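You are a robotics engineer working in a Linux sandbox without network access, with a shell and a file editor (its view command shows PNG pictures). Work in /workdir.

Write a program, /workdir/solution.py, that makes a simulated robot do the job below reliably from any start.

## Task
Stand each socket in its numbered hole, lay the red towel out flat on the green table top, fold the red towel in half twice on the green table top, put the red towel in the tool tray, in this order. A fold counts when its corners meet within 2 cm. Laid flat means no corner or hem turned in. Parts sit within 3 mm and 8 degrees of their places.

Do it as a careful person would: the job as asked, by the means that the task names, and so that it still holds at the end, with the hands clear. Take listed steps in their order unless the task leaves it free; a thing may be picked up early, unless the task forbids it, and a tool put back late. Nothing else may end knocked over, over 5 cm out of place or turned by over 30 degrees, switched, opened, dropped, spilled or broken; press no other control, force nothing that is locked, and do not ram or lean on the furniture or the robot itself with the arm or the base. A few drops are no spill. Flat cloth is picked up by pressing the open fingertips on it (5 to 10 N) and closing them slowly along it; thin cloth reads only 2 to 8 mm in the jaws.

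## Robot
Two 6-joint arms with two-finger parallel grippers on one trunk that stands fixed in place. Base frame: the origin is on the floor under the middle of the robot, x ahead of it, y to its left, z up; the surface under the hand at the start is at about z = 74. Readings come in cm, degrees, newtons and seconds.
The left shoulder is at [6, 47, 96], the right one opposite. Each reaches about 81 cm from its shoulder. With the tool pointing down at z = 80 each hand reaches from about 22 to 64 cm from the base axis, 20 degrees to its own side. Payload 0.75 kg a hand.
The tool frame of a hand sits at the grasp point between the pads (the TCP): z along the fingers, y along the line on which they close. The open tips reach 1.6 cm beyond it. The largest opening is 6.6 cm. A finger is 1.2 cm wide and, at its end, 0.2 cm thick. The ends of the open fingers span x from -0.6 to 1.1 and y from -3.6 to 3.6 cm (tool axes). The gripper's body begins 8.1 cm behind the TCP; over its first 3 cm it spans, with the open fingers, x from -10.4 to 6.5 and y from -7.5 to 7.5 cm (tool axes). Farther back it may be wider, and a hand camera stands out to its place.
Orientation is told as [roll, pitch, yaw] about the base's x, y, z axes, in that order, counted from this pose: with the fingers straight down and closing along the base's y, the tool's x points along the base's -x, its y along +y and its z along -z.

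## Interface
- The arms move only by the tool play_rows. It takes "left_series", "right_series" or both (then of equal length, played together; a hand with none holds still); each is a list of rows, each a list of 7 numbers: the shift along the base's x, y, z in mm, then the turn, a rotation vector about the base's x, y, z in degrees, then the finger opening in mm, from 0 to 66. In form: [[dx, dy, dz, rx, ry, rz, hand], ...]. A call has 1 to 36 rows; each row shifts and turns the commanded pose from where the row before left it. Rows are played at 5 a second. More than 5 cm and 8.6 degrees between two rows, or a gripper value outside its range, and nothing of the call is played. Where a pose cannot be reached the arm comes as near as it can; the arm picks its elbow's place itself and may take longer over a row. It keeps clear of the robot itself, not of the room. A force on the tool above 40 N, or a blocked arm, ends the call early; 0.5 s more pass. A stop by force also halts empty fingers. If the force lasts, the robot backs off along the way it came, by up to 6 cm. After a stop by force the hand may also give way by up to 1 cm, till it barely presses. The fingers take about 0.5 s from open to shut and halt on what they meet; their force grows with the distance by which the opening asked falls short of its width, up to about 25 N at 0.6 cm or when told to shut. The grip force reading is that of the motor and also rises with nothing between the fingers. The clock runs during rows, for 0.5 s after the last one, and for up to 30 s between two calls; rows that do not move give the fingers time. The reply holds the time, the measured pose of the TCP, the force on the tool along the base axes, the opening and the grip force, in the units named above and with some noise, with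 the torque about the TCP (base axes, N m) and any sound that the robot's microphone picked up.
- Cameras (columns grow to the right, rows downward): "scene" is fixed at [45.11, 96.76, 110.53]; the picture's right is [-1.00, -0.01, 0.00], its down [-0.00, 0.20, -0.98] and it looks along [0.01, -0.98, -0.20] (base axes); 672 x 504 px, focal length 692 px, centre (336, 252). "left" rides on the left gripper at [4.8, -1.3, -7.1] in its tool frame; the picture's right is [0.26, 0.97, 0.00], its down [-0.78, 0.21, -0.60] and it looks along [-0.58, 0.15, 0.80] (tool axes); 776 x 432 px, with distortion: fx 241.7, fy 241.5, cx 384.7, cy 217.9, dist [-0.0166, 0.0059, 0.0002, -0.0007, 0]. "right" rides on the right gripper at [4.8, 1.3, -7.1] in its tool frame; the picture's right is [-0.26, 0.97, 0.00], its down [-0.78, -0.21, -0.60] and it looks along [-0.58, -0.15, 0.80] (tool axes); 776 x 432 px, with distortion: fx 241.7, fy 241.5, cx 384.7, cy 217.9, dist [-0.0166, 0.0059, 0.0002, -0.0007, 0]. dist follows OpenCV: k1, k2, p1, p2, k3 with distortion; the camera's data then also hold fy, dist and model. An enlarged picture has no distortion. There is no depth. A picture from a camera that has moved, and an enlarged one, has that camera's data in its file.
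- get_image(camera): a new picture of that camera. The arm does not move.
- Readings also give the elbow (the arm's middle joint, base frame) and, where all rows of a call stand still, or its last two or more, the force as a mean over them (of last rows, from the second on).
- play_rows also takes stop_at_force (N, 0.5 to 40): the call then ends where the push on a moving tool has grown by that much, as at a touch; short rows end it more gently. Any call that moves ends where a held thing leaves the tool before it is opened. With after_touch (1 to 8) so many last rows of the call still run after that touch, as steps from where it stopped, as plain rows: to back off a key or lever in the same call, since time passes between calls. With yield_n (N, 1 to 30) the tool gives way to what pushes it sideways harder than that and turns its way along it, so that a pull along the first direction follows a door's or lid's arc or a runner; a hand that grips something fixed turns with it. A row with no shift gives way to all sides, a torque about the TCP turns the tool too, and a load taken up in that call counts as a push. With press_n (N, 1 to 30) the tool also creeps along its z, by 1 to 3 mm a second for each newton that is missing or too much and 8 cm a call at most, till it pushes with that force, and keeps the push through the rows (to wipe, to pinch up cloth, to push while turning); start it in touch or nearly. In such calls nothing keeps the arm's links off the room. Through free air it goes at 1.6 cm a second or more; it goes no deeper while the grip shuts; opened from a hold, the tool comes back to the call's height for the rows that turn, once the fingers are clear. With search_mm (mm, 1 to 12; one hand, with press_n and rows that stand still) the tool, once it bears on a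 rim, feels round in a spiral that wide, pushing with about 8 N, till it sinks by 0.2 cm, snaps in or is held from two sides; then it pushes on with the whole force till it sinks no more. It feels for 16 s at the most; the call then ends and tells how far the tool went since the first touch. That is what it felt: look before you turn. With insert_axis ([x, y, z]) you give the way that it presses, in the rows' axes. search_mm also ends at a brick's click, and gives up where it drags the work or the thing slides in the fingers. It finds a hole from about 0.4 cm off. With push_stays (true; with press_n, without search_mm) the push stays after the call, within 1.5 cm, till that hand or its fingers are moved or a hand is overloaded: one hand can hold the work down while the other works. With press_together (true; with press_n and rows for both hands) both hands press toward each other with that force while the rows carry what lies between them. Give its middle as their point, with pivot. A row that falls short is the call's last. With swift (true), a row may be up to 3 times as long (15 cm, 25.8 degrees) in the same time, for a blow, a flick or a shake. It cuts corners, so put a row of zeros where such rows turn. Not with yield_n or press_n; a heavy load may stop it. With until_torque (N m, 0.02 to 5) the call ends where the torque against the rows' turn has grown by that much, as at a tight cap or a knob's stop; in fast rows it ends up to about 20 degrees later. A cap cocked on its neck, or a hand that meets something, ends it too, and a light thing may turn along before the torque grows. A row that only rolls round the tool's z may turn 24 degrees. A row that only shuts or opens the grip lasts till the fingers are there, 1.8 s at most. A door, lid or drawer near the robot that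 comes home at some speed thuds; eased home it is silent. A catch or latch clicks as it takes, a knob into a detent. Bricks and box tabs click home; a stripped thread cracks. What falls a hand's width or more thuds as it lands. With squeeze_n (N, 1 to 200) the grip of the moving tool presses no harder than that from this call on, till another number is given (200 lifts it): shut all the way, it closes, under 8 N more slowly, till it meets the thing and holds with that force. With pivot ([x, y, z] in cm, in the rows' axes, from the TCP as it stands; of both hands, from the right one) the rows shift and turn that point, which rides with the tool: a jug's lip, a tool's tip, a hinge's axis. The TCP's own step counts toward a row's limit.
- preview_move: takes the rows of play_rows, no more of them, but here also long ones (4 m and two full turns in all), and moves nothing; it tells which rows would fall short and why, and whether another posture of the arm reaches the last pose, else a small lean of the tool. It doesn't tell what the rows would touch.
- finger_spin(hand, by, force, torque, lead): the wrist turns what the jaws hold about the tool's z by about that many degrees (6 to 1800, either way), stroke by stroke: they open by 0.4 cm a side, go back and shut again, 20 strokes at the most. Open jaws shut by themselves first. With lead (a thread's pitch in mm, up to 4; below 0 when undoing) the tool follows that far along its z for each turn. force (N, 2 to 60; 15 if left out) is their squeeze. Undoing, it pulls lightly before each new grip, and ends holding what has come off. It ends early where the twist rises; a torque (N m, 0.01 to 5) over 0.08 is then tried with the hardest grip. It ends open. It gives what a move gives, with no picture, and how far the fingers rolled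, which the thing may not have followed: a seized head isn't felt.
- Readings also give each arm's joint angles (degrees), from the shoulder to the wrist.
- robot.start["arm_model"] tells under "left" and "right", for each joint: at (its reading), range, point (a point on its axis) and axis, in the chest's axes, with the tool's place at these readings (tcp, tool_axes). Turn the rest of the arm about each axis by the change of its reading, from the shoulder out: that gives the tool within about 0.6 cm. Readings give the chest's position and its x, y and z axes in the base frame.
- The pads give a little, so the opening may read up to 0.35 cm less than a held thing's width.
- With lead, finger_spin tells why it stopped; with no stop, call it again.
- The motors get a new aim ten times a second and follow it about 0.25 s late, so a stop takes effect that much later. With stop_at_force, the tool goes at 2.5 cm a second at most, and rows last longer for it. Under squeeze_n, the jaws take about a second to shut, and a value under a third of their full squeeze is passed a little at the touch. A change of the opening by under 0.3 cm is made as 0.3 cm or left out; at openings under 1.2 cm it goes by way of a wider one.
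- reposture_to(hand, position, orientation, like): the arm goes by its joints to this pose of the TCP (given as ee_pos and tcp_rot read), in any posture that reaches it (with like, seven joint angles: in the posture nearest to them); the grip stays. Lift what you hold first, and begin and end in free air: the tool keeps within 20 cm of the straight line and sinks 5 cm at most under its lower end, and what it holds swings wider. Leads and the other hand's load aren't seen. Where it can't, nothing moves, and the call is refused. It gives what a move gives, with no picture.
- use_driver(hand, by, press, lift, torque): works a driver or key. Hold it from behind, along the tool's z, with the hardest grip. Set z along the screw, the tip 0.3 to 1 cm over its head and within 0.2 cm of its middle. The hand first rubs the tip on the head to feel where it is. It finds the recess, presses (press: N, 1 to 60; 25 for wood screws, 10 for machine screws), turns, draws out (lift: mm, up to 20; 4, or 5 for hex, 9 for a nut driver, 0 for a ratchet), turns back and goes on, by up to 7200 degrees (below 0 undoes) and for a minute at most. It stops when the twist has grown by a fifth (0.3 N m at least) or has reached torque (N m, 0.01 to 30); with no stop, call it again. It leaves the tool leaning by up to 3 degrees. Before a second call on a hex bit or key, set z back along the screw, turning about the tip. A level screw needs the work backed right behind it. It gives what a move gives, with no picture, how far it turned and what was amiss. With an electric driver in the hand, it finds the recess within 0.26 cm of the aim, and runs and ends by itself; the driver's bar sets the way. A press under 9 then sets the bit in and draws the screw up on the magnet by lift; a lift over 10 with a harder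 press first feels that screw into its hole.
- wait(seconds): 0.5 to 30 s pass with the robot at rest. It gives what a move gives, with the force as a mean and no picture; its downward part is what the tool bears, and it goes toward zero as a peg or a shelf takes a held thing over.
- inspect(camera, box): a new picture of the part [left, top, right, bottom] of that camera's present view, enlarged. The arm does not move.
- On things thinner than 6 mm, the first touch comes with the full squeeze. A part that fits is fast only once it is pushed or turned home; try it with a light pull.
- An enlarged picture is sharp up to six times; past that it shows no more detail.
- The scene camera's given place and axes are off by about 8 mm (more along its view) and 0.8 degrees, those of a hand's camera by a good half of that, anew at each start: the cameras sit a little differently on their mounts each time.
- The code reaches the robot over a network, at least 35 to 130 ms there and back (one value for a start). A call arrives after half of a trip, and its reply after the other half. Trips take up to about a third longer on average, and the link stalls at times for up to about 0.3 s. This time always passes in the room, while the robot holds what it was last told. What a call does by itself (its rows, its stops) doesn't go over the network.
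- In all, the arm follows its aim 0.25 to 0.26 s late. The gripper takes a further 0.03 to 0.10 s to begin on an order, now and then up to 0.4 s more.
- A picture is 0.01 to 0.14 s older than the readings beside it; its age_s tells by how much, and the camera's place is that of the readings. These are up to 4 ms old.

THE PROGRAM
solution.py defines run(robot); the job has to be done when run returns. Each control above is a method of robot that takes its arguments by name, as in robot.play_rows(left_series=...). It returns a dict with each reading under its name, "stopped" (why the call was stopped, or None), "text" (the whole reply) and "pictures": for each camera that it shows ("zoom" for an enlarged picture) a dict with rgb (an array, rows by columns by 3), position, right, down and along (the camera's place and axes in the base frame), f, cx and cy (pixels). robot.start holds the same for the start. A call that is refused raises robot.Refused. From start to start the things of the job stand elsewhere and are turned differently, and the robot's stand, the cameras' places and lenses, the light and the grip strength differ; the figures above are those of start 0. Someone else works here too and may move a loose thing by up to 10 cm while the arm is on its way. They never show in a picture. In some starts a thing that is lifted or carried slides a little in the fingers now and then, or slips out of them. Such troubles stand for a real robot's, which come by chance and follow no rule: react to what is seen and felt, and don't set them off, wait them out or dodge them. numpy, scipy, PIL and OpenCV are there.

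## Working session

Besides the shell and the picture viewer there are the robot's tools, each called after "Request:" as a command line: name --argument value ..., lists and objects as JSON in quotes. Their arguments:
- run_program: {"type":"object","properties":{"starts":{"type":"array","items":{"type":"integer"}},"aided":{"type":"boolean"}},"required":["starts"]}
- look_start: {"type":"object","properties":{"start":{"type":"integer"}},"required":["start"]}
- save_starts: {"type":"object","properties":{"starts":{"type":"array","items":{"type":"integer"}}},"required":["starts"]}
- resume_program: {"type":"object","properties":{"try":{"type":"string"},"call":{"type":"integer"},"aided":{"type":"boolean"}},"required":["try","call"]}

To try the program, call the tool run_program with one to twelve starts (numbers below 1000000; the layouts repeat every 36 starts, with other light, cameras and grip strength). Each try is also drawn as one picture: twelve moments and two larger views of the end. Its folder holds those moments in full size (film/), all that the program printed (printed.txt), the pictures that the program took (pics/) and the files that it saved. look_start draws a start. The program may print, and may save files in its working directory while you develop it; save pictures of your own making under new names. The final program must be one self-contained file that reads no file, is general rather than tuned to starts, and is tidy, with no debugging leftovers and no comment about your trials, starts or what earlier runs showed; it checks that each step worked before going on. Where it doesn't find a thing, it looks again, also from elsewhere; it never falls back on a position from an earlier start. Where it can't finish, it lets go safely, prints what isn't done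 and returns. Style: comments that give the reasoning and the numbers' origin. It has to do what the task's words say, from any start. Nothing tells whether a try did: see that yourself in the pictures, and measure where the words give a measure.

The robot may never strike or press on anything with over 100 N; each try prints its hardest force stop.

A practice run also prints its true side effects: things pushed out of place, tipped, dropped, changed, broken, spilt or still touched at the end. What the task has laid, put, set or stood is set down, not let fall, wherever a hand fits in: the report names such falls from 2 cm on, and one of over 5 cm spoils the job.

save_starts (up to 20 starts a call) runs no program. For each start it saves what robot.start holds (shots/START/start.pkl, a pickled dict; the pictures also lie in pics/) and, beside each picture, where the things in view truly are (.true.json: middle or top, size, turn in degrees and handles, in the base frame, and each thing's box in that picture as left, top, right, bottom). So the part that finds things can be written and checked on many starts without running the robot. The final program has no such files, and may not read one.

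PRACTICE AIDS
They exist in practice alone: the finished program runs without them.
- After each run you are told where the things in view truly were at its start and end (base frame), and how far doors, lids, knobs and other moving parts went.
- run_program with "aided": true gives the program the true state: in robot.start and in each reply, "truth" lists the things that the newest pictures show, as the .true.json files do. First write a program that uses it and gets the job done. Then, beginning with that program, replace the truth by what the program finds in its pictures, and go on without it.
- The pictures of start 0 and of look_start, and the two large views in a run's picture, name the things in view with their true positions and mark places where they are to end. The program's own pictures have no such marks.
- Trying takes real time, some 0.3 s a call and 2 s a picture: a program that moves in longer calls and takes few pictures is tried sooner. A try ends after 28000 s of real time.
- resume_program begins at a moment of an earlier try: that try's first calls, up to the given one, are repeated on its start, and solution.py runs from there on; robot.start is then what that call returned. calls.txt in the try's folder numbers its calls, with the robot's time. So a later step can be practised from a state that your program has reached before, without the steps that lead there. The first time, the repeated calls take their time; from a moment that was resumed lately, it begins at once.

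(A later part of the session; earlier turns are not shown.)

```bash
cd /workdir/dev && sed -n 1,420p p4_towel.py
```

```text
from p3_sockets import *  # dev


# ---------------------------------------------------------------------------- seeing the towel

CLOTH = TABLE + 0.15                # the top of one flat layer
FLAT = np.array([29.3, 39.3])       # depth and width of the flat towel's outline, measured in pictures
CLOTH_PLAN = Plan((20, -64), (90, 46), 0.15)


def cloth_and_bare(view):
    """Which cells of the plan a view shows red, and which it shows as table, tray or block."""
    free, (hue, saturation, value) = unhidden(view), view.colours()
    other = view.green() | ((hue > 24) & (saturation > 0.4) & (value > 0.15))
    return [(view.from_above(CLOTH_PLAN, CLOTH, np.float32(mask & free)) > 0.5) & view.sees(CLOTH_PLAN, TABLE, 1.6)
            for mask in (view.red(), other)]


def blurred(image, weight, cells):
    """An image's local mean over the cells that have weight."""
    weight = np.float32(weight)
    return cv2.GaussianBlur(image * weight, (0, 0), cells) / (cv2.GaussianBlur(weight, (0, 0), cells) + 1e-6)


def quadrilateral(line):
    """The corners where the four straight sides of a line meet, as [left, right][near, far]."""
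    corners = cv2.boxPoints(cv2.minAreaRect(line.astype(np.float32))).astype(float)
    for within in (3.0, 1.2, 0.8):
        sides = []
        for a, b in zip(corners, np.roll(corners, -1, 0)):
            along, off = own(np.r_[(a + b) / 2, bearing(b - a)], line).T
            points = line[(np.abs(off) < within) & (np.abs(along) < 0.42 * norm(b - a))]
            fit = cv2.fitLine(np.float32(points if len(points) > 8 else [a, b]), cv2.DIST_L1, 0, 0.01, 0.01).ravel()
            sides.append(np.r_[left_of(fit[:2]), -left_of(fit[:2]) @ fit[2:]])
        meets = np.cross(np.roll(sides, 1, 0), sides)
        corners = meets[:, :2] / (meets[:, 2:] + 1e-9)
    return np.array([side[np.argsort(side[:, 0])] for side in corners[np.argsort(-corners[:, 1])].reshape(2, 2, 2)])


class Tip:
    """A point of the outline that sticks out; oddness tells how unlike a free corner it looks."""

    def __init__(self, index, place, inward, oddness):
        self.index, self.place, self.inward, self.oddness = index, place, inward, oddness


class Outline:
    """The towel as it lies, or the part of it in a region of the plan. It covers what no view shows bare."""

    STEP = 0.25     # between the points of the line

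    def __init__(self, views, region=True):
        plan = CLOTH_PLAN
        red, bare = zip(*map(cloth_and_bare, views))
        cloth = np.any(red, 0) & ~np.any(bare, 0) & region
        cloth = cv2.morphologyEx(np.uint8(cloth), cv2.MORPH_CLOSE, disc(2))
        contour = max(cv2.findContours(cloth, cv2.RETR_EXTERNAL, cv2.CHAIN_APPROX_NONE)[0], key=cv2.contourArea, default=None)
        self.area = 0 if contour is None else cv2.contourArea(contour) * plan.cell ** 2
        if self.area < 60:      # a third of the tightest heap
            raise Trouble("the towel was not found")
        self.mask = cv2.drawContours(np.zeros_like(cloth), [contour], -1, 1, -1)
        self.middle = plan.points[self.mask > 0].mean(0)
        line = ndimage.gaussian_filter1d(plan.place(contour[:, 0, ::-1]), 1.0, axis=0, mode="wrap")
        line = np.r_[line, line[:1]]
        length = np.r_[0, np.cumsum(norm(np.diff(line, axis=0)))]
        self.line = np.stack([np.interp(np.arange(0, length[-1], self.STEP), length, each) for each in line.T], -1)
        self.corners = quadrilateral(self.line)
        outward, leftward = self.corners[:, 1] - self.corners[:, 0], self.corners[0] - self.corners[1]
        self.depths, self.widths = norm(outward), norm(leftward)
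        self.outward, self.leftward = unit(outward.sum(0)), unit(leftward.sum(0))
        self.dent = norm(self.corners[:, :, None] - self.line).min(-1).max()
        self.ripple = self.shading(views, red)

    def shading(self, views, reds):
        """How much the brightness varies within a cm: by 1% on a flat layer, by 5 to 15% on folds."""
        inside, total, count = cv2.erode(self.mask, disc(3)) > 0, 0, 0
        for view, red in zip(views, reds):
            seen = inside & (cv2.erode(cv2.morphologyEx(np.uint8(red), cv2.MORPH_CLOSE, disc(6)), disc(2)) > 0)
            light = np.log(view.from_above(CLOTH_PLAN, CLOTH).astype(np.float32).sum(2) + 15)
            total, count = total + seen * np.abs(blurred(light, seen, 1.5) - blurred(light, seen, 5)), count + seen
        return blurred(np.float32(total / np.maximum(count, 1)), count > 0, 7)

    def roughness(self, points):
        """About 0 on flat cloth and 2 on a bunch."""
        return np.log(CLOTH_PLAN.sample(self.ripple, points).mean() / 0.015 + 0.2)

    def bends(self, span):
        """At each point of the outline, the inner angle between chords of this length, and the way in."""
        steps = int(span / self.STEP)
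        ahead, behind = (unit(np.roll(self.line, k, 0) - self.line) for k in (-steps, steps))
        angle = (bearing(behind.T) - bearing(ahead.T)) % (2 * np.pi)
        return angle / DEG, direction(bearing(ahead.T) + angle / 2).T

    def tips(self):
        """A free corner is square both close by and farther off, and lies flat."""
        (angle, inward), (wide, _) = self.bends(3.0), self.bends(6.0)
        return [Tip(i, self.line[i], inward[i], (min(abs(angle[i] - 95), 40) + min(abs(wide[i] - 92), 40)) / 40
                    + 0.3 * self.roughness(self.line[i] + np.outer(np.arange(1, 7), inward[i])))
                for i in np.flatnonzero((angle == ndimage.minimum_filter1d(angle, 17, mode="wrap")) & (angle < 150))]

    def promise(self, a, b):
        """How likely two tips are to be the ends of one hem, as log odds: the outline between them
        is then flat, has no kinks and is as long as a side. Fitted to some 3000 pairs of tips."""
        count = len(self.line)
        first, last = min((a.index, b.index), (b.index, a.index), key=lambda ends: (ends[1] - ends[0]) % count)
        arc = (first + np.arange((last - first) % count + 1)) % count
        length, chord = norm(np.diff(self.line[np.r_[arc[::8], last]], axis=0)).sum(), norm(a.place - b.place)
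        kinks = self.bends(3.0)[0][arc[10:-10]] - 180
        odds = (4.5 - a.oddness - b.oddness - 1.2 * self.roughness(self.line[arc]) - 0.4 * min(np.abs(FLAT - 0.8 - length).min(), 5)
                - 0.03 * min(np.abs(kinks).max(), 60) - 0.05 * max(kinks.max() - 40, 0) - 1.5 * max(chord - 41, 0))
        # Only a long hem leaves the towel lying crosswise, where there is room for all of it.
        return odds + np.interp(self.area, [800, 1000], [0, 2]) * (chord > 34)

    def measures(self, depth, width, dent):
        """Whether the outline is a full rectangle, with its sides along x and along y within these limits."""
        return self.dent < dent and all(low < size < high for sizes, (low, high) in
                                        ((self.depths, depth), (self.widths, width)) for size in sizes)

    def is_flat(self, slack=0.4):
        """Square corners show a dent of 0.6 to 0.9, as the picture rounds them. One that is turned in
        by a step of the weave shows 1.3, and a turned hem takes more than 1 off a side."""
        return (self.area > (0.986 - 0.04 * slack) * FLAT.prod()
                and self.measures((28.55 - slack, 31), (38.55 - slack, 41), 1.0 + slack))

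    def is_strip(self, slack=0.0):
        """Layers that miss each other by 2 cm make the outline 1 cm deeper across the fold; along
        it, they make it 1 to 2 cm wider and notch its corners."""
        return self.measures((13.8 - slack, 15.45 + slack), (38.2 - 2 * slack, 40.35 + slack), 1.3 + slack)

    def is_quarter(self, slack=0.0):
        """Likewise for the second fold, whose bend takes up 0.2 of the width."""
        return self.measures((13.3 - slack, 16.2 + slack), (18.2 - slack, 20.3 + slack), 1.5 + slack)

    def is_doubled(self):
        """A neat rectangle of little more than half the towel's area has two layers or more."""
        return self.area < 0.58 * FLAT.prod() and self.dent < 2.5 and self.area > 0.92 * self.depths.mean() * self.widths.mean()

    def side(self, facing):
        """The two ends and the outward normal of the side that faces most nearly this way."""
        sides = [(self.corners[:, 1], self.outward), (self.corners[:, 0], -self.outward),
                 (self.corners[0], self.leftward), (self.corners[1], -self.leftward)]
        return max(sides, key=lambda side: side[1] @ facing)

    def has_moved(self, view):
        """Whether a later view shows bare table well inside the outline."""
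        return (cloth_and_bare(view)[1] & (cv2.erode(self.mask, disc(6)) > 0)).sum() * CLOTH_PLAN.cell ** 2 > 6


# ---------------------------------------------------------------------------- grips on cloth

MIDDLE = 1.0                # y on which the towel is worked, clear of the tray and the block
HAND_GAP = 3.5              # the robot itself stops hands that are within 1.3 by hand_gap()
# How wide the jaws start: at a corner as wide as they can, which holds best. The cloth bends
# in steps of about 2.1, so for a fold they start just wide enough for a ridge of one step a side.
CORNER_PINCH, FOLD_PINCH = 6.3, 5.0
# Bites at an edge: the jaws' opening, their roll, and how far inside the edge they meet. The inner
# finger stands on the cloth, so level jaws catch the uppermost hem alone. Rolled a little, the outer
# finger reaches the table and takes two hems. Rolled far, it slides under the bend of a fold.
ONE_HEM, TWO_HEMS, BEND = (4.8, 0.0, 4.0), (4.2, 10 * DEG, 3.35), (3.8, 40 * DEG, 1.9)
BODY = 15.0                 # the x up to which the robot's own body stops a hand near the table
HOLDS = 0.1                 # one layer reads 0.17 in the jaws, and none reads 0
FIRM = 15.0                 # N; the full squeeze reads 20 to 33


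def tipped(tip, axes):
    """The pose that has the fingertips at tip."""
    return tip - TIP * axes[:, 2], axes


def shifted(pose, shift):
    return pose[0] + shift, pose[1]


def reaching(arm, tip, heading, tilt):
    """A pose in free air with the fingertips at tip. The hand has this heading and tilt, and then
    leans away from the shoulder, or swings toward the arm's own line, as little as it must."""
    tip = np.array(tip, float)
    radial = arm.radial(tip)
    out, poses = at_height(left_of(direction(radial)), 0), []
    for lean, swing in sorted(itertools.product(np.arange(-30, 71, 2.5) * DEG, np.arange(0, 61, 15) * DEG),
                              key=lambda turns: abs(turns[0]) + 1.5 * turns[1]):
        poses.append(tipped(tip, turn(-lean * out) @ hand_axes(heading + swing * np.sign(wrap(radial - heading)), tilt)))
        if arm.margin(poses[-1]) > 3 * DEG:
            return poses[-1]
    return max(poses, key=arm.margin)


def reaching_look(arm, place, roll):
    """A pose for looking down from a place, leaning out as little as it must."""
    poses = [looking(arm, place, tilt, roll) for tilt in range(-5, 65, 5)]
    return next((pose for pose in poses if arm.margin(pose) > 8 * DEG), poses[-1])


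class Grip:
    """A pinch, the fingertips width apart either side of place. gather is the way that the hand goes
    as the jaws close: the finger toward the towel's bulk then stands still. roll lowers the other one."""

    def __init__(self, arm, place, heading, tilt, width, gather, roll=0.0, cost=0.0):
        self.arm, self.place, self.heading, self.tilt = arm, place, heading, tilt
        self.width, self.gather, self.roll, self.cost = width, gather, roll, cost

    def way(self):
        """The way in space that the hand goes as the jaws close, with the lower fingertip on the table."""
        return at_height(self.gather, -np.sin(self.roll) * self.width / 2)

    def pose(self, height, gathered=0.0):
        """The pose with the lower fingertip at this height."""
        axes = turn(self.roll * np.cross(at_height(unit(self.gather), 0), UP)) @ hand_axes(self.heading, self.tilt)
        return tipped(at_height(self.place, TABLE + height - self.way()[2]) + gathered * self.way(), axes)

    def margin(self):
        return min(self.arm.margin(self.pose(*at)) for at in ((-1.8, 0), (-1.8, 1), (4, 1)))

    def holding_at(self, place, height, spin=0.0):
        return reaching(self.arm, at_height(place, TABLE + height), self.heading + spin, self.tilt)

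    def turned(self, spin):
        return Grip(self.arm, self.place, self.heading + spin, self.tilt, self.width, about_z(spin)[:2, :2] @ self.gather)

    def undoing(self, place):
        """The grip that undoes this one at a place. It starts a little toward the bulk, which lays
        the corner outward, and is tilted, or else swung, as little as the reach needs."""
        radial, grips = self.arm.radial(place), []
        for share, tilt in itertools.product(np.linspace(1, 0, 9), sorted(np.arange(0, 36, 5) * DEG, key=lambda t: abs(t - self.tilt))):
            heading = radial + share * wrap(self.heading - radial)
            grips.append(Grip(self.arm, place + 0.6 * self.gather, heading, tilt, self.width, -1.9 * self.gather))
            if grips[-1].margin() > 0:
                return grips[-1]
        return max(grips, key=Grip.margin)


class Hands:
    """Pinching, carrying and laying cloth, with one hand or both."""

    def __init__(self, rig, tray, block):
        self.rig, self.tray, self.block = rig, tray, block

    # ------------------------------------------------------------ choosing grips

    def unobstructed(self, grip):
        """Whether a grip keeps off the table's edge, the robot's body, the wall, the tray's rim and the block."""
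        points = hand_points(grip.pose(0), grip.width)
        near = ((np.abs(beyond(self.tray, TRAY_SIZE, points)) < 1.5) & (points[:, 2] < TRAY_RIM + 1)
                | (beyond(self.block, BLOCK_SIZE, points) < 1.5) & (points[:, 2] < BLOCK_TOP + SOCKET_HEIGHT))
        return (points[:2, 0].min() > self.rig.front + 0.5 and points[:, 0].min() > BODY
                and self.rig.wall_gap(grip.pose(0)) > 1 and not near.any())

    def grips_at(self, arm, place, across, width, gather=0.0, roll=0.0, cost=0.0, least_tilt=0.0):
        """The grips that an arm can take at a place, closing along the angle across; the best come first."""
        found = []
        for side in (-1, 1):
            swing = wrap(across + side * np.pi / 2 - arm.radial(place))
            for tilt in np.arange(least_tilt, 36 * DEG, 5 * DEG) if abs(swing) < 120 * DEG else ():
                grip = Grip(arm, place, arm.radial(place) + swing, tilt, width, gather * direction(across),
                            roll, cost + 0.5 * tilt + 0.2 * abs(swing))
                if grip.margin() > 0 and self.unobstructed(grip):
                    found.append(grip)
                    break
        return sorted(found, key=lambda grip: grip.cost)

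    def corner_grips(self, arm, tip, least_tilt=0.0):
        """Grips with the outer finger just inside a corner, best closing along its diagonal: a ridge
        along a hem would tuck the whole hem in."""
        found = []
        for off in np.arange(-45, 46, 15) * DEG:
            across = bearing(tip.inward) + off
            place = tip.place + 1.7 * tip.inward + CORNER_PINCH / 2 * direction(across)
            found += self.grips_at(arm, place, across, CORNER_PINCH, CORNER_PINCH / 2, cost=2 * abs(off), least_tilt=least_tilt)
        return sorted(found, key=lambda grip: grip.cost)

    def edge_grips(self, arm, edge, normal, width, roll, depth):
        """The best grip, if any, whose outer finger starts 0.7 off an edge and meets the other one depth inside it."""
        inset = width / 2 * np.cos(roll) - 0.7
        return self.grips_at(arm, edge - inset * normal, bearing(-normal), width, depth - inset, roll)[:1]

    def pair(self, choices, end):
        """The best two grips that the hands can take together, carry side by side and undo at x = end,
        keeping apart. choices(arm, least_tilt) gives a hand's grips; tilting parts the hands' backs."""
        rig = self.rig
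        pairs = [two for tilt in (0, 20 * DEG, 30 * DEG) for two in itertools.product(*[choices(arm, tilt) for arm in rig.arms])]
        for a, b in sorted(pairs, key=lambda two: two[0].cost + two[1].cost):
            line = a.place + a.gather - b.place - b.gather
            spin, half = wrap(np.pi / 2 - bearing(line)), max(norm(line) - 1, 16) / 2
            side_by_side = [(grip.turned(spin), MIDDLE + grip.arm.side * half) for grip in (a, b)]

            def key_poses():
                yield [grip.pose(0, 1) for grip in (a, b)]
                yield from zip(*[grip.arm.by_joints(grip.pose(6)) for grip in (a, b)])
                for x, height in ((rig.front - 3, 20), (45, 20), (65, 25), (end, 3)):
                    yield [grip.holding_at((x, y), height) for grip, y in side_by_side]
                yield [grip.undoing(np.array([end, y])).pose(0) for grip, y in side_by_side]

            if (all(-150 * DEG < grip.arm.side * grip.heading < 70 * DEG for grip, _ in side_by_side)
                    and all(rig.hand_gap(*two) > HAND_GAP for two in key_poses())):
                return [a, b]
        return None

    # ------------------------------------------------------------ taking hold and letting go

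    def holding(self, grips):
        return all(grip.arm.opening > HOLDS for grip in grips)

    def hover(self, grips, outline):
        """Bring the open hands over their grips; True if the towel still lies as it did."""
        rig, arms = self.rig, [grip.arm for grip in grips]
        ways = {arm: arm.by_joints(looking(arm, (36, 32 * arm.side, 100))) for arm in rig.arms}
        ways.update({grip.arm: grip.arm.by_joints(grip.holding_at(grip.place, 9)) for grip in grips})
        rig.move(ways, speed=20, openings={grip.arm: grip.width for grip in grips}, rest=1)
        there = all(norm(grip.arm.tip()[:2] - grip.place) < 2.5 for grip in grips)
        moved = any(outline.has_moved(rig.look(arm)) for arm in arms)
        if moved or not there: note('HOVER', there, moved)  # dev
        return there and not moved

    def press_down(self, grips, force):
        """Press the fingertips on the table; gives how far each hand is held back. The shoulder is a
        spring, of 19000 / reach^2 N for each cm. It alone is aimed lower, so the jaws stay level."""
        depths = {grip.arm: force * norm(grip.place - grip.arm.shoulder[:2]) ** 2 / 19000 for grip in grips}
        self.rig.move({grip.arm: [grip.arm.dipped(grip.pose(0.2 + 0.8 * np.sin(grip.tilt)), depths[grip.arm])] for grip in grips},
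                      speed=3, rest=1)
        return depths

    def ease_off(self, depths, height):
        """Take the pressure off, and rise by height."""
        self.rig.move({arm: [shifted(arm.dipped(arm.pose(), -depth), height * UP)] for arm, depth in depths.items()}, speed=5)

    def slide_jaws(self, grips, openings):
        """Take the jaws through openings, while the hands go their gathering way in step with them."""
        shares = np.abs(np.subtract(openings, grips[0].arm.asked)) / grips[0].width
        self.rig.play({grip.arm: grip.arm.rows([shifted(grip.arm.pose(), share * grip.way()) for share in shares])
                       for grip in grips}, {grip.arm: openings for grip in grips})

    def pinch(self, grips, force):
        """Press the open fingertips on the cloth and close them along it; True if all hold."""
        rig = self.rig
        rig.move({grip.arm: [grip.pose(3)] for grip in grips}, speed=8)
        rig.move({grip.arm: [grip.pose(1.2)] for grip in grips}, speed=5)
        depths = self.press_down(grips, force)
        for grip in grips:  # dev
            grip.log = dict(arm=grip.arm.name, call=CLOCK[1], tilt=round(grip.tilt / DEG), short=depths[grip.arm], off=grip.arm.tip() - at_height(grip.place, TABLE), heading=grip.heading, place=grip.place, before=tw(None), press=force, gather=grip.gather)  # dev
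        self.slide_jaws(grips, [*np.linspace(grips[0].width, 1.4, 7)[1:], 0.0, 0.0])
        for grip in grips: grip.log.update(shut=grip.arm.opening, shuttip=grip.arm.tip(), shutc=tw(None))  # dev
        self.ease_off(depths, 0.3)
        for grip in grips: grip.log.update(tries=[(grip.arm.opening, grip.arm.squeeze)], eased=grip.arm.tip())  # dev
        # Jaws that the table's friction has halted keep a weak squeeze until they are told to shut anew.
        for slack in (0.1, 0.4, 0.4):
            weak = [grip.arm for grip in grips if grip.arm.squeeze < FIRM and self.holding([grip])]
            if weak:
                rig.jaws({arm: [max(arm.opening + slack, 0.35), 0.0, 0.0] for arm in weak})
                for grip in grips: grip.arm in weak and grip.log['tries'].append((grip.arm.opening, grip.arm.squeeze))  # dev
        for grip in grips: grip.log.update(lifted=grip.arm.opening, corners=tw(None))  # dev
        note('pinch', *[(g.log['arm'], int(g.heading / DEG), g.log['tilt'], g.log['shut'], g.log['lifted'], g.arm.squeeze) for g in grips], force, *[g.log['tries'] for g in grips]); tw('pinched')  # dev
        for grip in grips: keep('grip' + grip.arm.name, grip.log)  # dev
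        return self.holding(grips)

    def unpinch(self, grips):
        """Undo the pinches: press on the table and open the jaws along it, which draws each ridge flat."""
        grips = [grip.undoing(grip.arm.tip()[:2]) for grip in grips]
        self.rig.move({grip.arm: [grip.pose(0.8)] for grip in grips}, speed=5)
        depths = self.press_down(grips, 4.0)
        tw('pressed')  # dev
        self.slide_jaws(grips, [*np.linspace(1.0, grips[0].width, 6), grips[0].width])
        tw('opened')  # dev
        self.ease_off(depths, 4)
        self.lift_off(grips)

    def let_go(self, grips):
        """Open the jaws where they are: a fold's ridge is to stay."""
        self.rig.jaws({grip.arm: [2.0, 4.0] for grip in grips})
        self.rig.move({grip.arm: [shifted(grip.arm.pose(), 4 * UP)] for grip in grips}, speed=5)
        self.lift_off(grips)

    def lift_off(self, grips):
        tw('left')  # dev
        self.rig.move({grip.arm: [grip.holding_at(grip.arm.tip(), 12)] for grip in grips}, speed=15)

    def give_up(self, grips):
        """Lower whatever the hands still hold to the table, well inside its edge, and let go."""
        rig, held = self.rig, [grip for grip in grips if self.holding([grip])]
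        low = max(grip.arm.tip()[2] for grip in grips) < TABLE + 8
        if len(held) == 1 and not low:
            return self.trail(held[0])
        if held and not low:
            self.carry(held, [[grip.holding_at((np.clip(grip.arm.tip()[0], rig.front + 14, 54), grip.arm.tip()[1]), height)
                               for height in (8, 2.5)] for grip in held], speed=10)
        if held:
            self.unpinch(held)
        self.lift_off(grips)

    # ------------------------------------------------------------ carrying and laying

    def carry(self, grips, ways, **options):
        """Take the grips along their ways ([pose, ...] for each); True if the towel came along."""
        return self.rig.move({grip.arm: way for grip, way in zip(grips, ways)}, **options) and self.holding(grips)

    def lay(self, grips, ends, toward, stops):
        """Take the grips through stops, each a way short of their ends and a height."""
        def through(stops, **options):
            return self.carry(grips, [[grip.holding_at(end - short * toward, height) for short, height in stops]
                                      for grip, end in zip(grips, ends)], **options)

        # The hands' lean changes along the way, so it is worked out anew for every 5 cm.
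        way = np.concatenate([np.linspace(a, b, 2 + int(norm(np.subtract(b, a)) / 5))[1:] for a, b in zip(stops, stops[1:-1])])
        held = through(stops[:1], speed=12, rest=3)
        tw('hanging')  # dev
        held = held and through(way, speed=9) and through(stops[-1:], speed=4)
        tw('down')  # dev
        return held

    def drag_over_edge(self, grips, ends, hanging, height):
        """Let the cloth hang down past the table's near edge and drag it up over that edge: its hem
        never has to land on end, and what still hangs keeps the rest taut."""
        run = np.mean(ends, 0)[0] - self.rig.front + 3.5
        return self.lay(grips, ends, np.array([1, 0]),
                        [(run, hanging + 2.5), (run, hanging - 5), (run - 5, hanging - 6), (2, height + 1.2), (0, height)])

    def touch_down(self, grips, ends, toward, hanging, run, height):
        """Land the hem at a flat angle, so that it trails, and lay the rest behind the hands. Where the
        run is shorter than the cloth, a step back half way takes up the rest in a soft pleat."""
        pleat = max(hanging + 4 - run, 0) / 2
        half = (run - 7 - pleat) / 2
```

```bash
cd /workdir/dev && sed -n 420,820p p4_towel.py
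```

```text
        half = (run - 7 - pleat) / 2
        return self.lay(grips, ends, toward,
                        [(run, hanging + 2), (run - 7, hanging - 2.5), (half, (hanging + pleat) / 2),
                         (half + pleat, (hanging - pleat) / 2), (2, height + 1.2), (0, height)])

    def trail(self, grip):
        """Let the towel hang from one hand and draw it out across the table, so that its corners part."""
        arm, other = grip.arm, next(arm for arm in self.rig.arms if arm is not grip.arm)
        note('TRAIL', arm.name)  # dev
        self.rig.go(other, *other.by_joints(looking(other, (36, 38 * other.side, 104))), speed=20, opening=FULL_OPEN)
        grip = grip.turned(wrap(-0.25 * np.pi * arm.side - grip.heading))
        self.carry([grip], [[grip.holding_at(arm.tip(), 30)]], speed=14)
        if self.lay([grip], [np.array([43, MIDDLE + 22 * arm.side])], np.array([0, arm.side]), [(30, 32), (2, 4), (0, 2.5)]):
            self.unpinch([grip])
        else:
            self.let_go([grip])

    def stretch(self, grips):
        """Part the hands until the cloth between them holds them back, then slacken it; gives their distance.
        Free arms keep step within 0.2; a lag of 0.8 is about 3 N."""
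        rig, lag, width = self.rig, 0, 0

        def part(by):
            before = norm(rig.left.tip() - rig.right.tip())
            rig.move({arm: [shifted(arm.pose(), [0, arm.side * by / 2, 0])] for arm in rig.arms}, speed=4, rest=1)
            return before, norm(rig.left.tip() - rig.right.tip())

        while lag < 0.8 and width < 46 and self.holding(grips):
            before, width = part(2.0)
            lag = max(lag + 1.9 - (width - before), 0)
        return part(-lag - 1.0)[1]


# ---------------------------------------------------------------------------- the towel

class Towel(Hands):
    """Lays the towel flat, folds it twice and puts it in the tray."""

    def __init__(self, rig, tray, block):
        super().__init__(rig, tray, block)
        self.outline = None
        self.missed = np.zeros((0, 2))      # tips at which a pinch has failed since the towel last moved
        self.drags = 0                      # one-handed drags in a row
        self.turned = 0.0                   # by how much the spreadings have turned the towel
        self.uses = np.zeros(4)             # how much each hem has been held of late
        self.taut = False                   # whether the last spreading ended with a drag over the table's edge
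        self.peels = 0                      # tries at opening a folded towel
        self.rounds = 0                     # moves of the towel in all

    def look(self, near=MIDDLE):
        """See the towel from four places, which between them leave nothing hidden by the fingers.
        If it is not where it was expected (y = near), look again where it is, or to both sides."""
        rig, sides = self.rig, [-22, 20, MIDDLE]
        for _ in range(5):
            views = []
            for x, y, roll in ((43, 16, 30), (38, 15, -30)):
                poses = {arm: reaching_look(arm, (x, near + arm.side * y, 105), arm.side * roll) for arm in rig.arms}
                for arm in rig.arms:
                    rig.unwind(arm, poses[arm])
                rig.move({arm: arm.by_joints(poses[arm]) for arm in rig.arms}, speed=20, rest=2,
                         openings=dict.fromkeys(rig.arms, FULL_OPEN))
                views += [rig.look(arm) for arm in rig.arms]
            try:
                self.outline = Outline(views)
            except Trouble:
                if not sides:
                    raise
                near = sides.pop(0)
                continue
            o = self.outline; keep('outline', (o.line, 4)); note('OUTLINE area', int(o.area), 'middle', o.middle, o.depths, o.widths, o.dent, 0 if o.is_flat() else 1 if o.is_strip() else 2 if o.is_quarter() else None); tw('seen')  # dev
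            if abs(np.clip(self.outline.middle[1], -22, 20) - near) < 13:
                return
            near = np.clip(self.outline.middle[1], -22, 20)

    # ------------------------------------------------------------ laying out

    def hem(self, a, b):
        """Which of the towel's four hems two tips would be the ends of, told by the way they face."""
        across = left_of(a.place - b.place)
        return round((bearing(across * np.sign(across @ (a.inward + b.inward))) - self.turned) / (np.pi / 2)) % 4

    def promise(self, a, b):
        """A hem's promise, less for tips that were missed, and for a hem that has been held of late:
        what one way of laying has left turned in, only another way brings out."""
        misses = sum((norm(self.missed - tip.place) < 4).sum() for tip in (a, b))
        return self.outline.promise(a, b) - 0.8 * misses - 2.5 * self.uses[self.hem(a, b)]

    def far_end(self, hanging):
        """The x at which hands that lay outward end: the hem then lies on the table, if they reach so far."""
        return min(self.rig.front + 3 + hanging, 59)

    def spreading_grips(self, a, b):
        """Grips for two tips, and whether the towel is then laid outward: it keeps the same side up,
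        as turning it over would turn the held hem back."""
        for left, right in sorted([(a, b), (b, a)], key=lambda two: two[1].place[1] - two[0].place[1]):
            outward = (left.inward + right.inward) @ left_of(left.place - right.place) > 0
            grips = unit(left.place - right.place)[1] > -0.4 and self.pair(
                lambda arm, tilt: self.corner_grips(arm, left if arm is self.rig.left else right, tilt),
                self.far_end(28) if outward else self.rig.front + 9)
            if grips:
                return grips, outward
        return None

    def spread(self, grips, outward, hem):
        """Lift the towel by two pinches, stretch it between them and lay it down."""
        rig = self.rig
        line, centre = (rig.left.tip() - rig.right.tip())[:2], (rig.left.tip() + rig.right.tip())[:2] / 2
        spin, width = wrap(np.pi / 2 - bearing(line)), max(norm(line) - 1.0, 16)

        def rising(grip, share):
            half = (norm(line) + share * (width - norm(line))) / 2 * direction(bearing(line) + share * spin)
            place = centre + share * ((42 if outward else 50, MIDDLE) - centre) + grip.arm.side * half
            return grip.holding_at(place, 4 + 22 * np.sqrt(share), share * spin)

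        note('spread', outward, int(spin / DEG), *[int((g.heading + spin) / DEG) for g in grips])  # dev
        if not self.carry(grips, [[rising(grip, share) for share in (0, 0.1, 0.4, 0.7, 1)] for grip in grips], speed=12):
            return self.give_up(grips)
        grips = [grip.turned(spin) for grip in grips]
        width = self.stretch(grips)
        inset = 1.2 + 2 * np.mean([np.abs(grip.gather) for grip in grips], axis=0)
        long_hem = width + 2 * inset[1] > FLAT.mean()
        note('eased', width, width + 2 * inset[1], rig.left.opening, rig.right.opening); tw('taut')  # dev
        hanging = FLAT[0 if long_hem else 1] - inset[0]
        end = self.far_end(hanging) if outward else rig.front + 4 + inset[0]
        ends = [np.array([end, MIDDLE + grip.arm.side * width / 2]) for grip in grips]
        if not self.holding(grips):
            laid = False
        elif outward and long_hem:
            laid = self.drag_over_edge(grips, ends, hanging, 2.5)
        else:
            laid = self.touch_down(grips, ends, np.array([1 if outward else -1, 0]), hanging,
                                   end - rig.front if outward else 70 - 0.4 * max(hanging - 26, 0) - end, 2.5)
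        if not laid:
            return self.give_up(grips)
        self.uses = 0.6 * self.uses + np.eye(4)[hem]
        self.turned, self.taut = np.pi * outward - hem * np.pi / 2, outward and long_hem
        self.unpinch(grips)

    def drag(self, grip, shift):
        """Drag the towel over the table by one pinch."""
        out = grip.place + shift - grip.arm.shoulder[:2]
        end = grip.arm.shoulder[:2] + unit(out) * min(norm(out), 63)
        end = np.maximum(end, [self.rig.front + 8, -24])
        note('DRAG', grip.arm.name, grip.place, end, label(grip.place - 1.5 * grip.gather))  # dev
        self.carry([grip], [[grip.holding_at(grip.arm.tip(), 4), grip.holding_at(end, 4), grip.holding_at(end, 2.5)]], speed=12)
        self.give_up([grip])

    def take(self, grips, tips):
        """Pinch at these tips; True if all hold. A miss is undone and remembered."""
        if self.hover(grips, self.outline):
            if self.pinch(grips, 6.0):
                self.missed, self.taut = np.zeros((0, 2)), False
                return True
            tips = [tip for tip, grip in zip(tips, grips) if not self.holding([grip])]
            self.unpinch(grips)
        self.missed = np.r_[self.missed, [tip.place for tip in tips]]
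        return False

    def open_further(self):
        """One step toward a flat towel. Hung up by the two ends of any hem, it falls open. If the
        best hems are out of reach, they are dragged nearer; with no hem at all, it is trailed."""
        outline, tips = self.outline, self.outline.tips()
        pairs = sorted(((self.promise(a, b), a, b) for a, b in itertools.combinations(tips, 2) if norm(a.place - b.place) > 16),
                       key=lambda pair: -pair[0])
        shift = (45, MIDDLE) - np.mean([outline.middle, *[(a.place + b.place) / 2 for _, a, b in pairs[:1]]], axis=0)
        may_drag = norm(shift) > 5 and self.drags < 2
        for promise, a, b in pairs:
            if may_drag and promise < pairs[0][0] - 1.2:
                break
            chosen = self.spreading_grips(a, b)
            if chosen:
                note('CHOSEN', promise, *[x for t in (a, b) for x in (t.place, t.oddness, label(t.place))], 'best', pairs[0][0], 'hem', self.hem(a, b), self.uses)  # dev
                self.drags = 0
                if self.take(chosen[0], sorted((a, b), key=lambda tip: norm(tip.place - chosen[0][0].place))):
                    self.spread(*chosen, self.hem(a, b))
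                return
        # A drag pulls the foremost tip, as cloth cannot be pushed; a trail takes the likeliest corner.
        lead = unit(shift) / 6 * may_drag
        for tip in sorted(tips, key=lambda tip: tip.oddness - tip.place @ lead + (norm(self.missed - tip.place) < 4).sum()):
            grips = sorted((grip for arm in self.rig.arms for grip in self.corner_grips(arm, tip)),
                           key=lambda grip: grip.cost + max(norm(grip.place + shift - grip.arm.shoulder[:2]) - 63, 0) / 5)[:1]
            if grips:
                self.drags = self.drags + 1 if may_drag else 0
                if self.take(grips, [tip]):
                    self.uses = np.zeros(4)
                    if may_drag:
                        self.drag(grips[0], shift)
                    else:
                        self.trail(grips[0])
                return
        raise Trouble("the towel lies out of reach")

    def peel(self):
        """Open a folded towel. A pinch would take all its layers, so the upper one is caught by its
        edge, next to a corner. The sides are tried in turn, first those that folding leaves open."""
        for facing in np.roll([(0, 1), (0, -1), (-1, 0), (1, 0)], -self.peels, axis=0):
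            self.peels += 1
            ends, normal = self.outline.side(facing)
            edge = ends[0] + 3 * unit(ends[1] - ends[0])
            for arm in sorted(self.rig.arms, key=lambda arm: norm(edge - arm.shoulder[:2])):
                grips = self.edge_grips(arm, edge, normal, *ONE_HEM)
                if grips:
                    note('PEEL', arm.name, facing, edge)  # dev
                    if self.hover(grips, self.outline):
                        self.pinch(grips, 4.0)
                        self.uses = np.zeros(4)
                        return self.trail(grips[0]) if self.holding(grips) else self.unpinch(grips)
                    return None
        return self.open_further()

    # ------------------------------------------------------------ folding

    def fold_lengthwise(self):
        """The first fold: each hand pinches one end of the long middle line. Lifted by that ridge, the
        towel falls in half by itself; nothing has to be aimed at a corner, and no corner is creased.
        It is laid as far to the right as the tray allows, as the right hand makes the second fold."""
        rig, outline = self.rig, self.outline
        hanging = (FLAT[0] - FOLD_PINCH) / 2
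        end = rig.front + 5 + hanging
        grips = self.pair(lambda arm, tilt: self.grips_at(
            arm, outline.corners[int(arm is rig.right)].mean(0) - arm.side * 1.8 * outline.leftward,
            bearing(outline.outward), FOLD_PINCH, least_tilt=tilt), end)
        note('FOLD1', bool(grips))  # dev
        if not grips:
            return self.open_further()
        if not self.hover(grips, outline):
            return None
        if not self.pinch(grips, 7.0):
            return self.unpinch(grips)
        width = norm(rig.left.tip() - rig.right.tip())
        middle = max(placed(self.tray, border(TRAY_SIZE))[:, 1].max() + 5.5 + FLAT[1] / 2, -7)
        lifted = self.carry(grips, [[grip.holding_at(grip.arm.tip(), hanging + 3)] for grip in grips], speed=8, rest=1)
        tw('up')  # dev
        grips = [grip.turned(-bearing(outline.outward)) for grip in grips]
        if lifted and self.drag_over_edge(grips, [np.array([end, middle + grip.arm.side * width / 2]) for grip in grips], hanging, 2.2):
            return self.let_go(grips)
        return self.give_up(grips)

    def left_end(self, before, forward):
        """The middle of the strip's left end, seen by the left hand while the right one holds the other."""
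        rig, arm = self.rig, self.rig.left
        # The fingers leave the picture free from 3 cm behind the camera to 17 cm ahead of it.
        rig.go(arm, *arm.by_joints(reaching(arm, at_height(before - 4.5 * forward, 100), bearing(-forward), 0)), speed=20, rest=2)
        view = rig.look(arm)
        rig.go(arm, *arm.by_joints(looking(arm, (36, 40, 104))), speed=20)
        try:
            return Outline([view], (CLOTH_PLAN.points - before) @ forward > -13).side(forward)[0].mean(0)
        except Trouble:
            return None

    def lower_hem_stays(self, outward):
        """Whether the right hand has lifted the upper hem alone. Cloth in the jaws narrows to a point
        at the fingertips; a layer that has stayed behind shows as a red band beside the outer finger."""
        view, (place, axes) = self.rig.look(self.rig.right), self.rig.right.pose()
        beside = place + axes @ [1.0, 0, TIP] + np.outer(np.linspace(0.5, 1.1, 5), at_height(outward, 0))
        columns, rows = view.pixels(beside).round().astype(int).T
        return view.red()[rows, columns].mean() > 0.5

    def lay_back(self, grip, place, outward):
        """Put a bitten edge back, and sweep its hem out flat with the inner finger."""
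        arm = grip.arm
        self.carry([grip], [[grip.holding_at(place, 1.6)]], speed=8)
        self.rig.jaws({arm: [2.0, 4.0]})
        self.rig.go(arm, *[shifted(arm.pose(), at_height(3 * outward, height)) for height in (0, 4)], speed=6)
        self.lift_off([grip])

    def fold_crosswise(self):
        """The second fold: the right hand takes both layers by the middle of the strip's right end
        and leads them over to the left end, on an arc flat enough to leave the lower half at rest."""
        arm = self.rig.right
        (near, normal), (far, forward) = [(ends.mean(0), normal) for ends, normal in map(self.outline.side, ((0, -1), (0, 1)))]
        grips = self.edge_grips(arm, near, normal, *TWO_HEMS)
        note('FOLD2', bool(grips), near, far)  # dev
        if not grips:
            return self.peel()
        grip, = grips
        if not self.hover(grips, self.outline):
            return None
        if not self.pinch(grips, 4.0):
            return self.let_go(grips)
        # The cloth slides under the inner finger by chance amounts. Drawn taut, the strip tells by
        # its other end how much of its length is in the jaws.
        drawn = self.carry(grips, [[grip.holding_at(arm.tip(), 2.0), grip.holding_at(near + 1.5 * normal, 2.0)]], speed=6)
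        start, seen = arm.tip()[:2], self.left_end(far, forward)
        bite = np.inf if seen is None else norm(far - near) - norm(seen - start)
        note('BITE', bite, 'tip', arm.tip(), 'seen', seen, 'was', far); tw('dragged')  # dev
        # More than one step of the weave in the jaws is a ridge, whose outer side would stay turned in.
        if (not drawn or not -1 < bite < 2.3 or not self.carry(grips, [[grip.holding_at(start - 3 * normal, 9)]], speed=8, rest=1)
                or self.lower_hem_stays(normal)):
            note('LAY BACK'); tw('lifted')  # dev
            return self.lay_back(grip, start, normal)
        # The hand goes 1.2 past the end. That draws the lower half along a little, and the bend comes
        # out tight and off the table, with the hems level: a slack bend leaves the upper half short.
        end = seen + (1.2 - bite) * unit(seen - start) - [0.2, 0]
        radius = norm(end - start) / 2
        arc = [grip.holding_at(start + share * (end - start), height) for share, height in (
            (0.25, 0.65 * radius), (0.5, 0.85 * radius), (0.75, 0.55 * radius), (0.9, 5.5), (0.97, 3.2))]
        if self.carry(grips, [arc], speed=8):
            self.carry(grips, [[grip.holding_at(end, 1.6)]], speed=4, rest=1)
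        note('ARC', arm.tip(), end, np.arccos(-arm.pose()[1][2, 2]) / DEG); tw('down'); self.rig.look(arm)  # dev
        return self.let_go(grips)

    # ------------------------------------------------------------ into the tray

    def stow(self):
        """Take the folded towel by its second fold, which faces the tray, and draw it in over the rim.
        All four layers hang from that fold, so the drag keeps them in line."""
        rig, (width, roll, depth) = self.rig, BEND
        toward = max(direction(self.tray[2] + np.arange(4) * np.pi / 2).T, key=lambda way: -way[1])
        ends, normal = self.outline.side(toward)
        # Near the rim or the wall there may be no room for the full roll.
        grips = [grip for share in (1, 0.6, 0.2) for grip in self.edge_grips(rig.right, ends.mean(0), normal, width, share * roll, depth)][:1]
        note('STOW', bool(grips), self.tray, ends.mean(0), grips and grips[0].roll / DEG)  # dev
        if not grips:
            raise Trouble("the folded towel lies out of reach")
        if not self.hover(grips, self.outline):
            return
        if self.pinch(grips, 3.0):
            rig.look(rig.right)  # dev
            grip, start = grips[0], rig.right.tip()[:2]
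            grip.tilt, spin = 0, wrap(bearing(toward) - bearing(normal))
            # The towel's middle trails 7.3 behind the fingertips, and the hand is 7.5 wide to each side.
            end = np.maximum(self.tray[:2] + 7.3 * toward, [0, rig.wall + 8.5])
            run = (end - start) @ toward
            # It comes in line with the tray in the first half of the way, and trails straight in the second.
            way = [grip.holding_at(end - short * run * toward + aside * (start - end + run * toward), height, (1 - aside) * spin)
                   for short, aside, height in ((0.95, 0.9, 4), (0.9, 0.7, 4.5), (0.62, 0.05, 5.5), (0.3, 0, 5.5), (0.05, 0, 4.2), (0, 0, 2.2))]
            self.carry(grips, [way], speed=7, rest=1)
            note('STOWED', rig.right.tip(), rig.right.opening); rig.look(rig.right); tw('down')  # dev
        self.let_go(grips)

    def look_at_tray(self):
        """Find the tray anew; gives the towel's outline if it is in sight there."""
        views = tray_views(self.rig, self.tray)
        tray = find_tray(views)
        if tray is None:
            raise Trouble("the tray was not found")
        self.tray = tray
        try:
            return Outline(views)
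        except Trouble:
            return None

    # ------------------------------------------------------------ the three steps

    def count_round(self):
        self.rounds += 1
        if CLOCK[0] > self.limit: raise Trouble('time')  # dev
        if self.rounds > 60:
            raise Trouble("the towel does not come to lie as it should")

    def lay_flat(self):
        """Open the towel until it lies flat. A drag over the table's edge leaves it the smoothest, so
        that is to be the last move. The picture's measures are themselves uncertain by some mm, so
        the limits widen a little each time that the towel only just misses them."""
        near_misses, self.peels = 0, 0
        while not (self.outline.is_flat(min(0.1 * max(near_misses - 2, 0), 0.4)) and (self.taut or near_misses > 2)):
            self.count_round()
            near_misses += self.outline.is_flat()
            if self.outline.is_doubled():
                self.peel()
            else:
                self.open_further()
            self.look()
        note('FLAT')  # dev

    def fold_twice(self, slack):
        """Fold the flat towel twice; True if both folds have come out right."""
        self.look_at_tray()
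        while self.outline.is_flat():
            self.count_round()
            self.fold_lengthwise()
            self.look(-5)
            meet('fold1')  # dev
        folded = self.outline.is_strip(slack)
        # A bite that has failed may have left the strip's end a little ruffled.
        while folded and self.outline.is_strip(slack + 0.7):
            self.count_round()
            self.fold_crosswise()
            self.look(-2)
            meet('fold2')  # dev
        return folded and self.outline.is_quarter(slack)

    def put_away(self):
        """Put the folded towel in the tray; True if it lies there, still folded."""
        while self.outline.is_quarter(1.5):
            self.count_round()
            self.stow()
            seen = self.look_at_tray()
            meet('stow')  # dev
            if seen: note('OUTLINE area', int(seen.area), 'middle', seen.middle, seen.depths, seen.widths, seen.dent, 'beyond', beyond(self.tray, TRAY_SIZE, seen.line).max(), 2 if seen.is_quarter() else None)  # dev
            inside = seen and beyond(self.tray, TRAY_SIZE, seen.line).max() < 0.5
            if inside and seen.is_quarter(1.0):
                return True
            self.look(-22)
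            if inside:
                break
        return False
```

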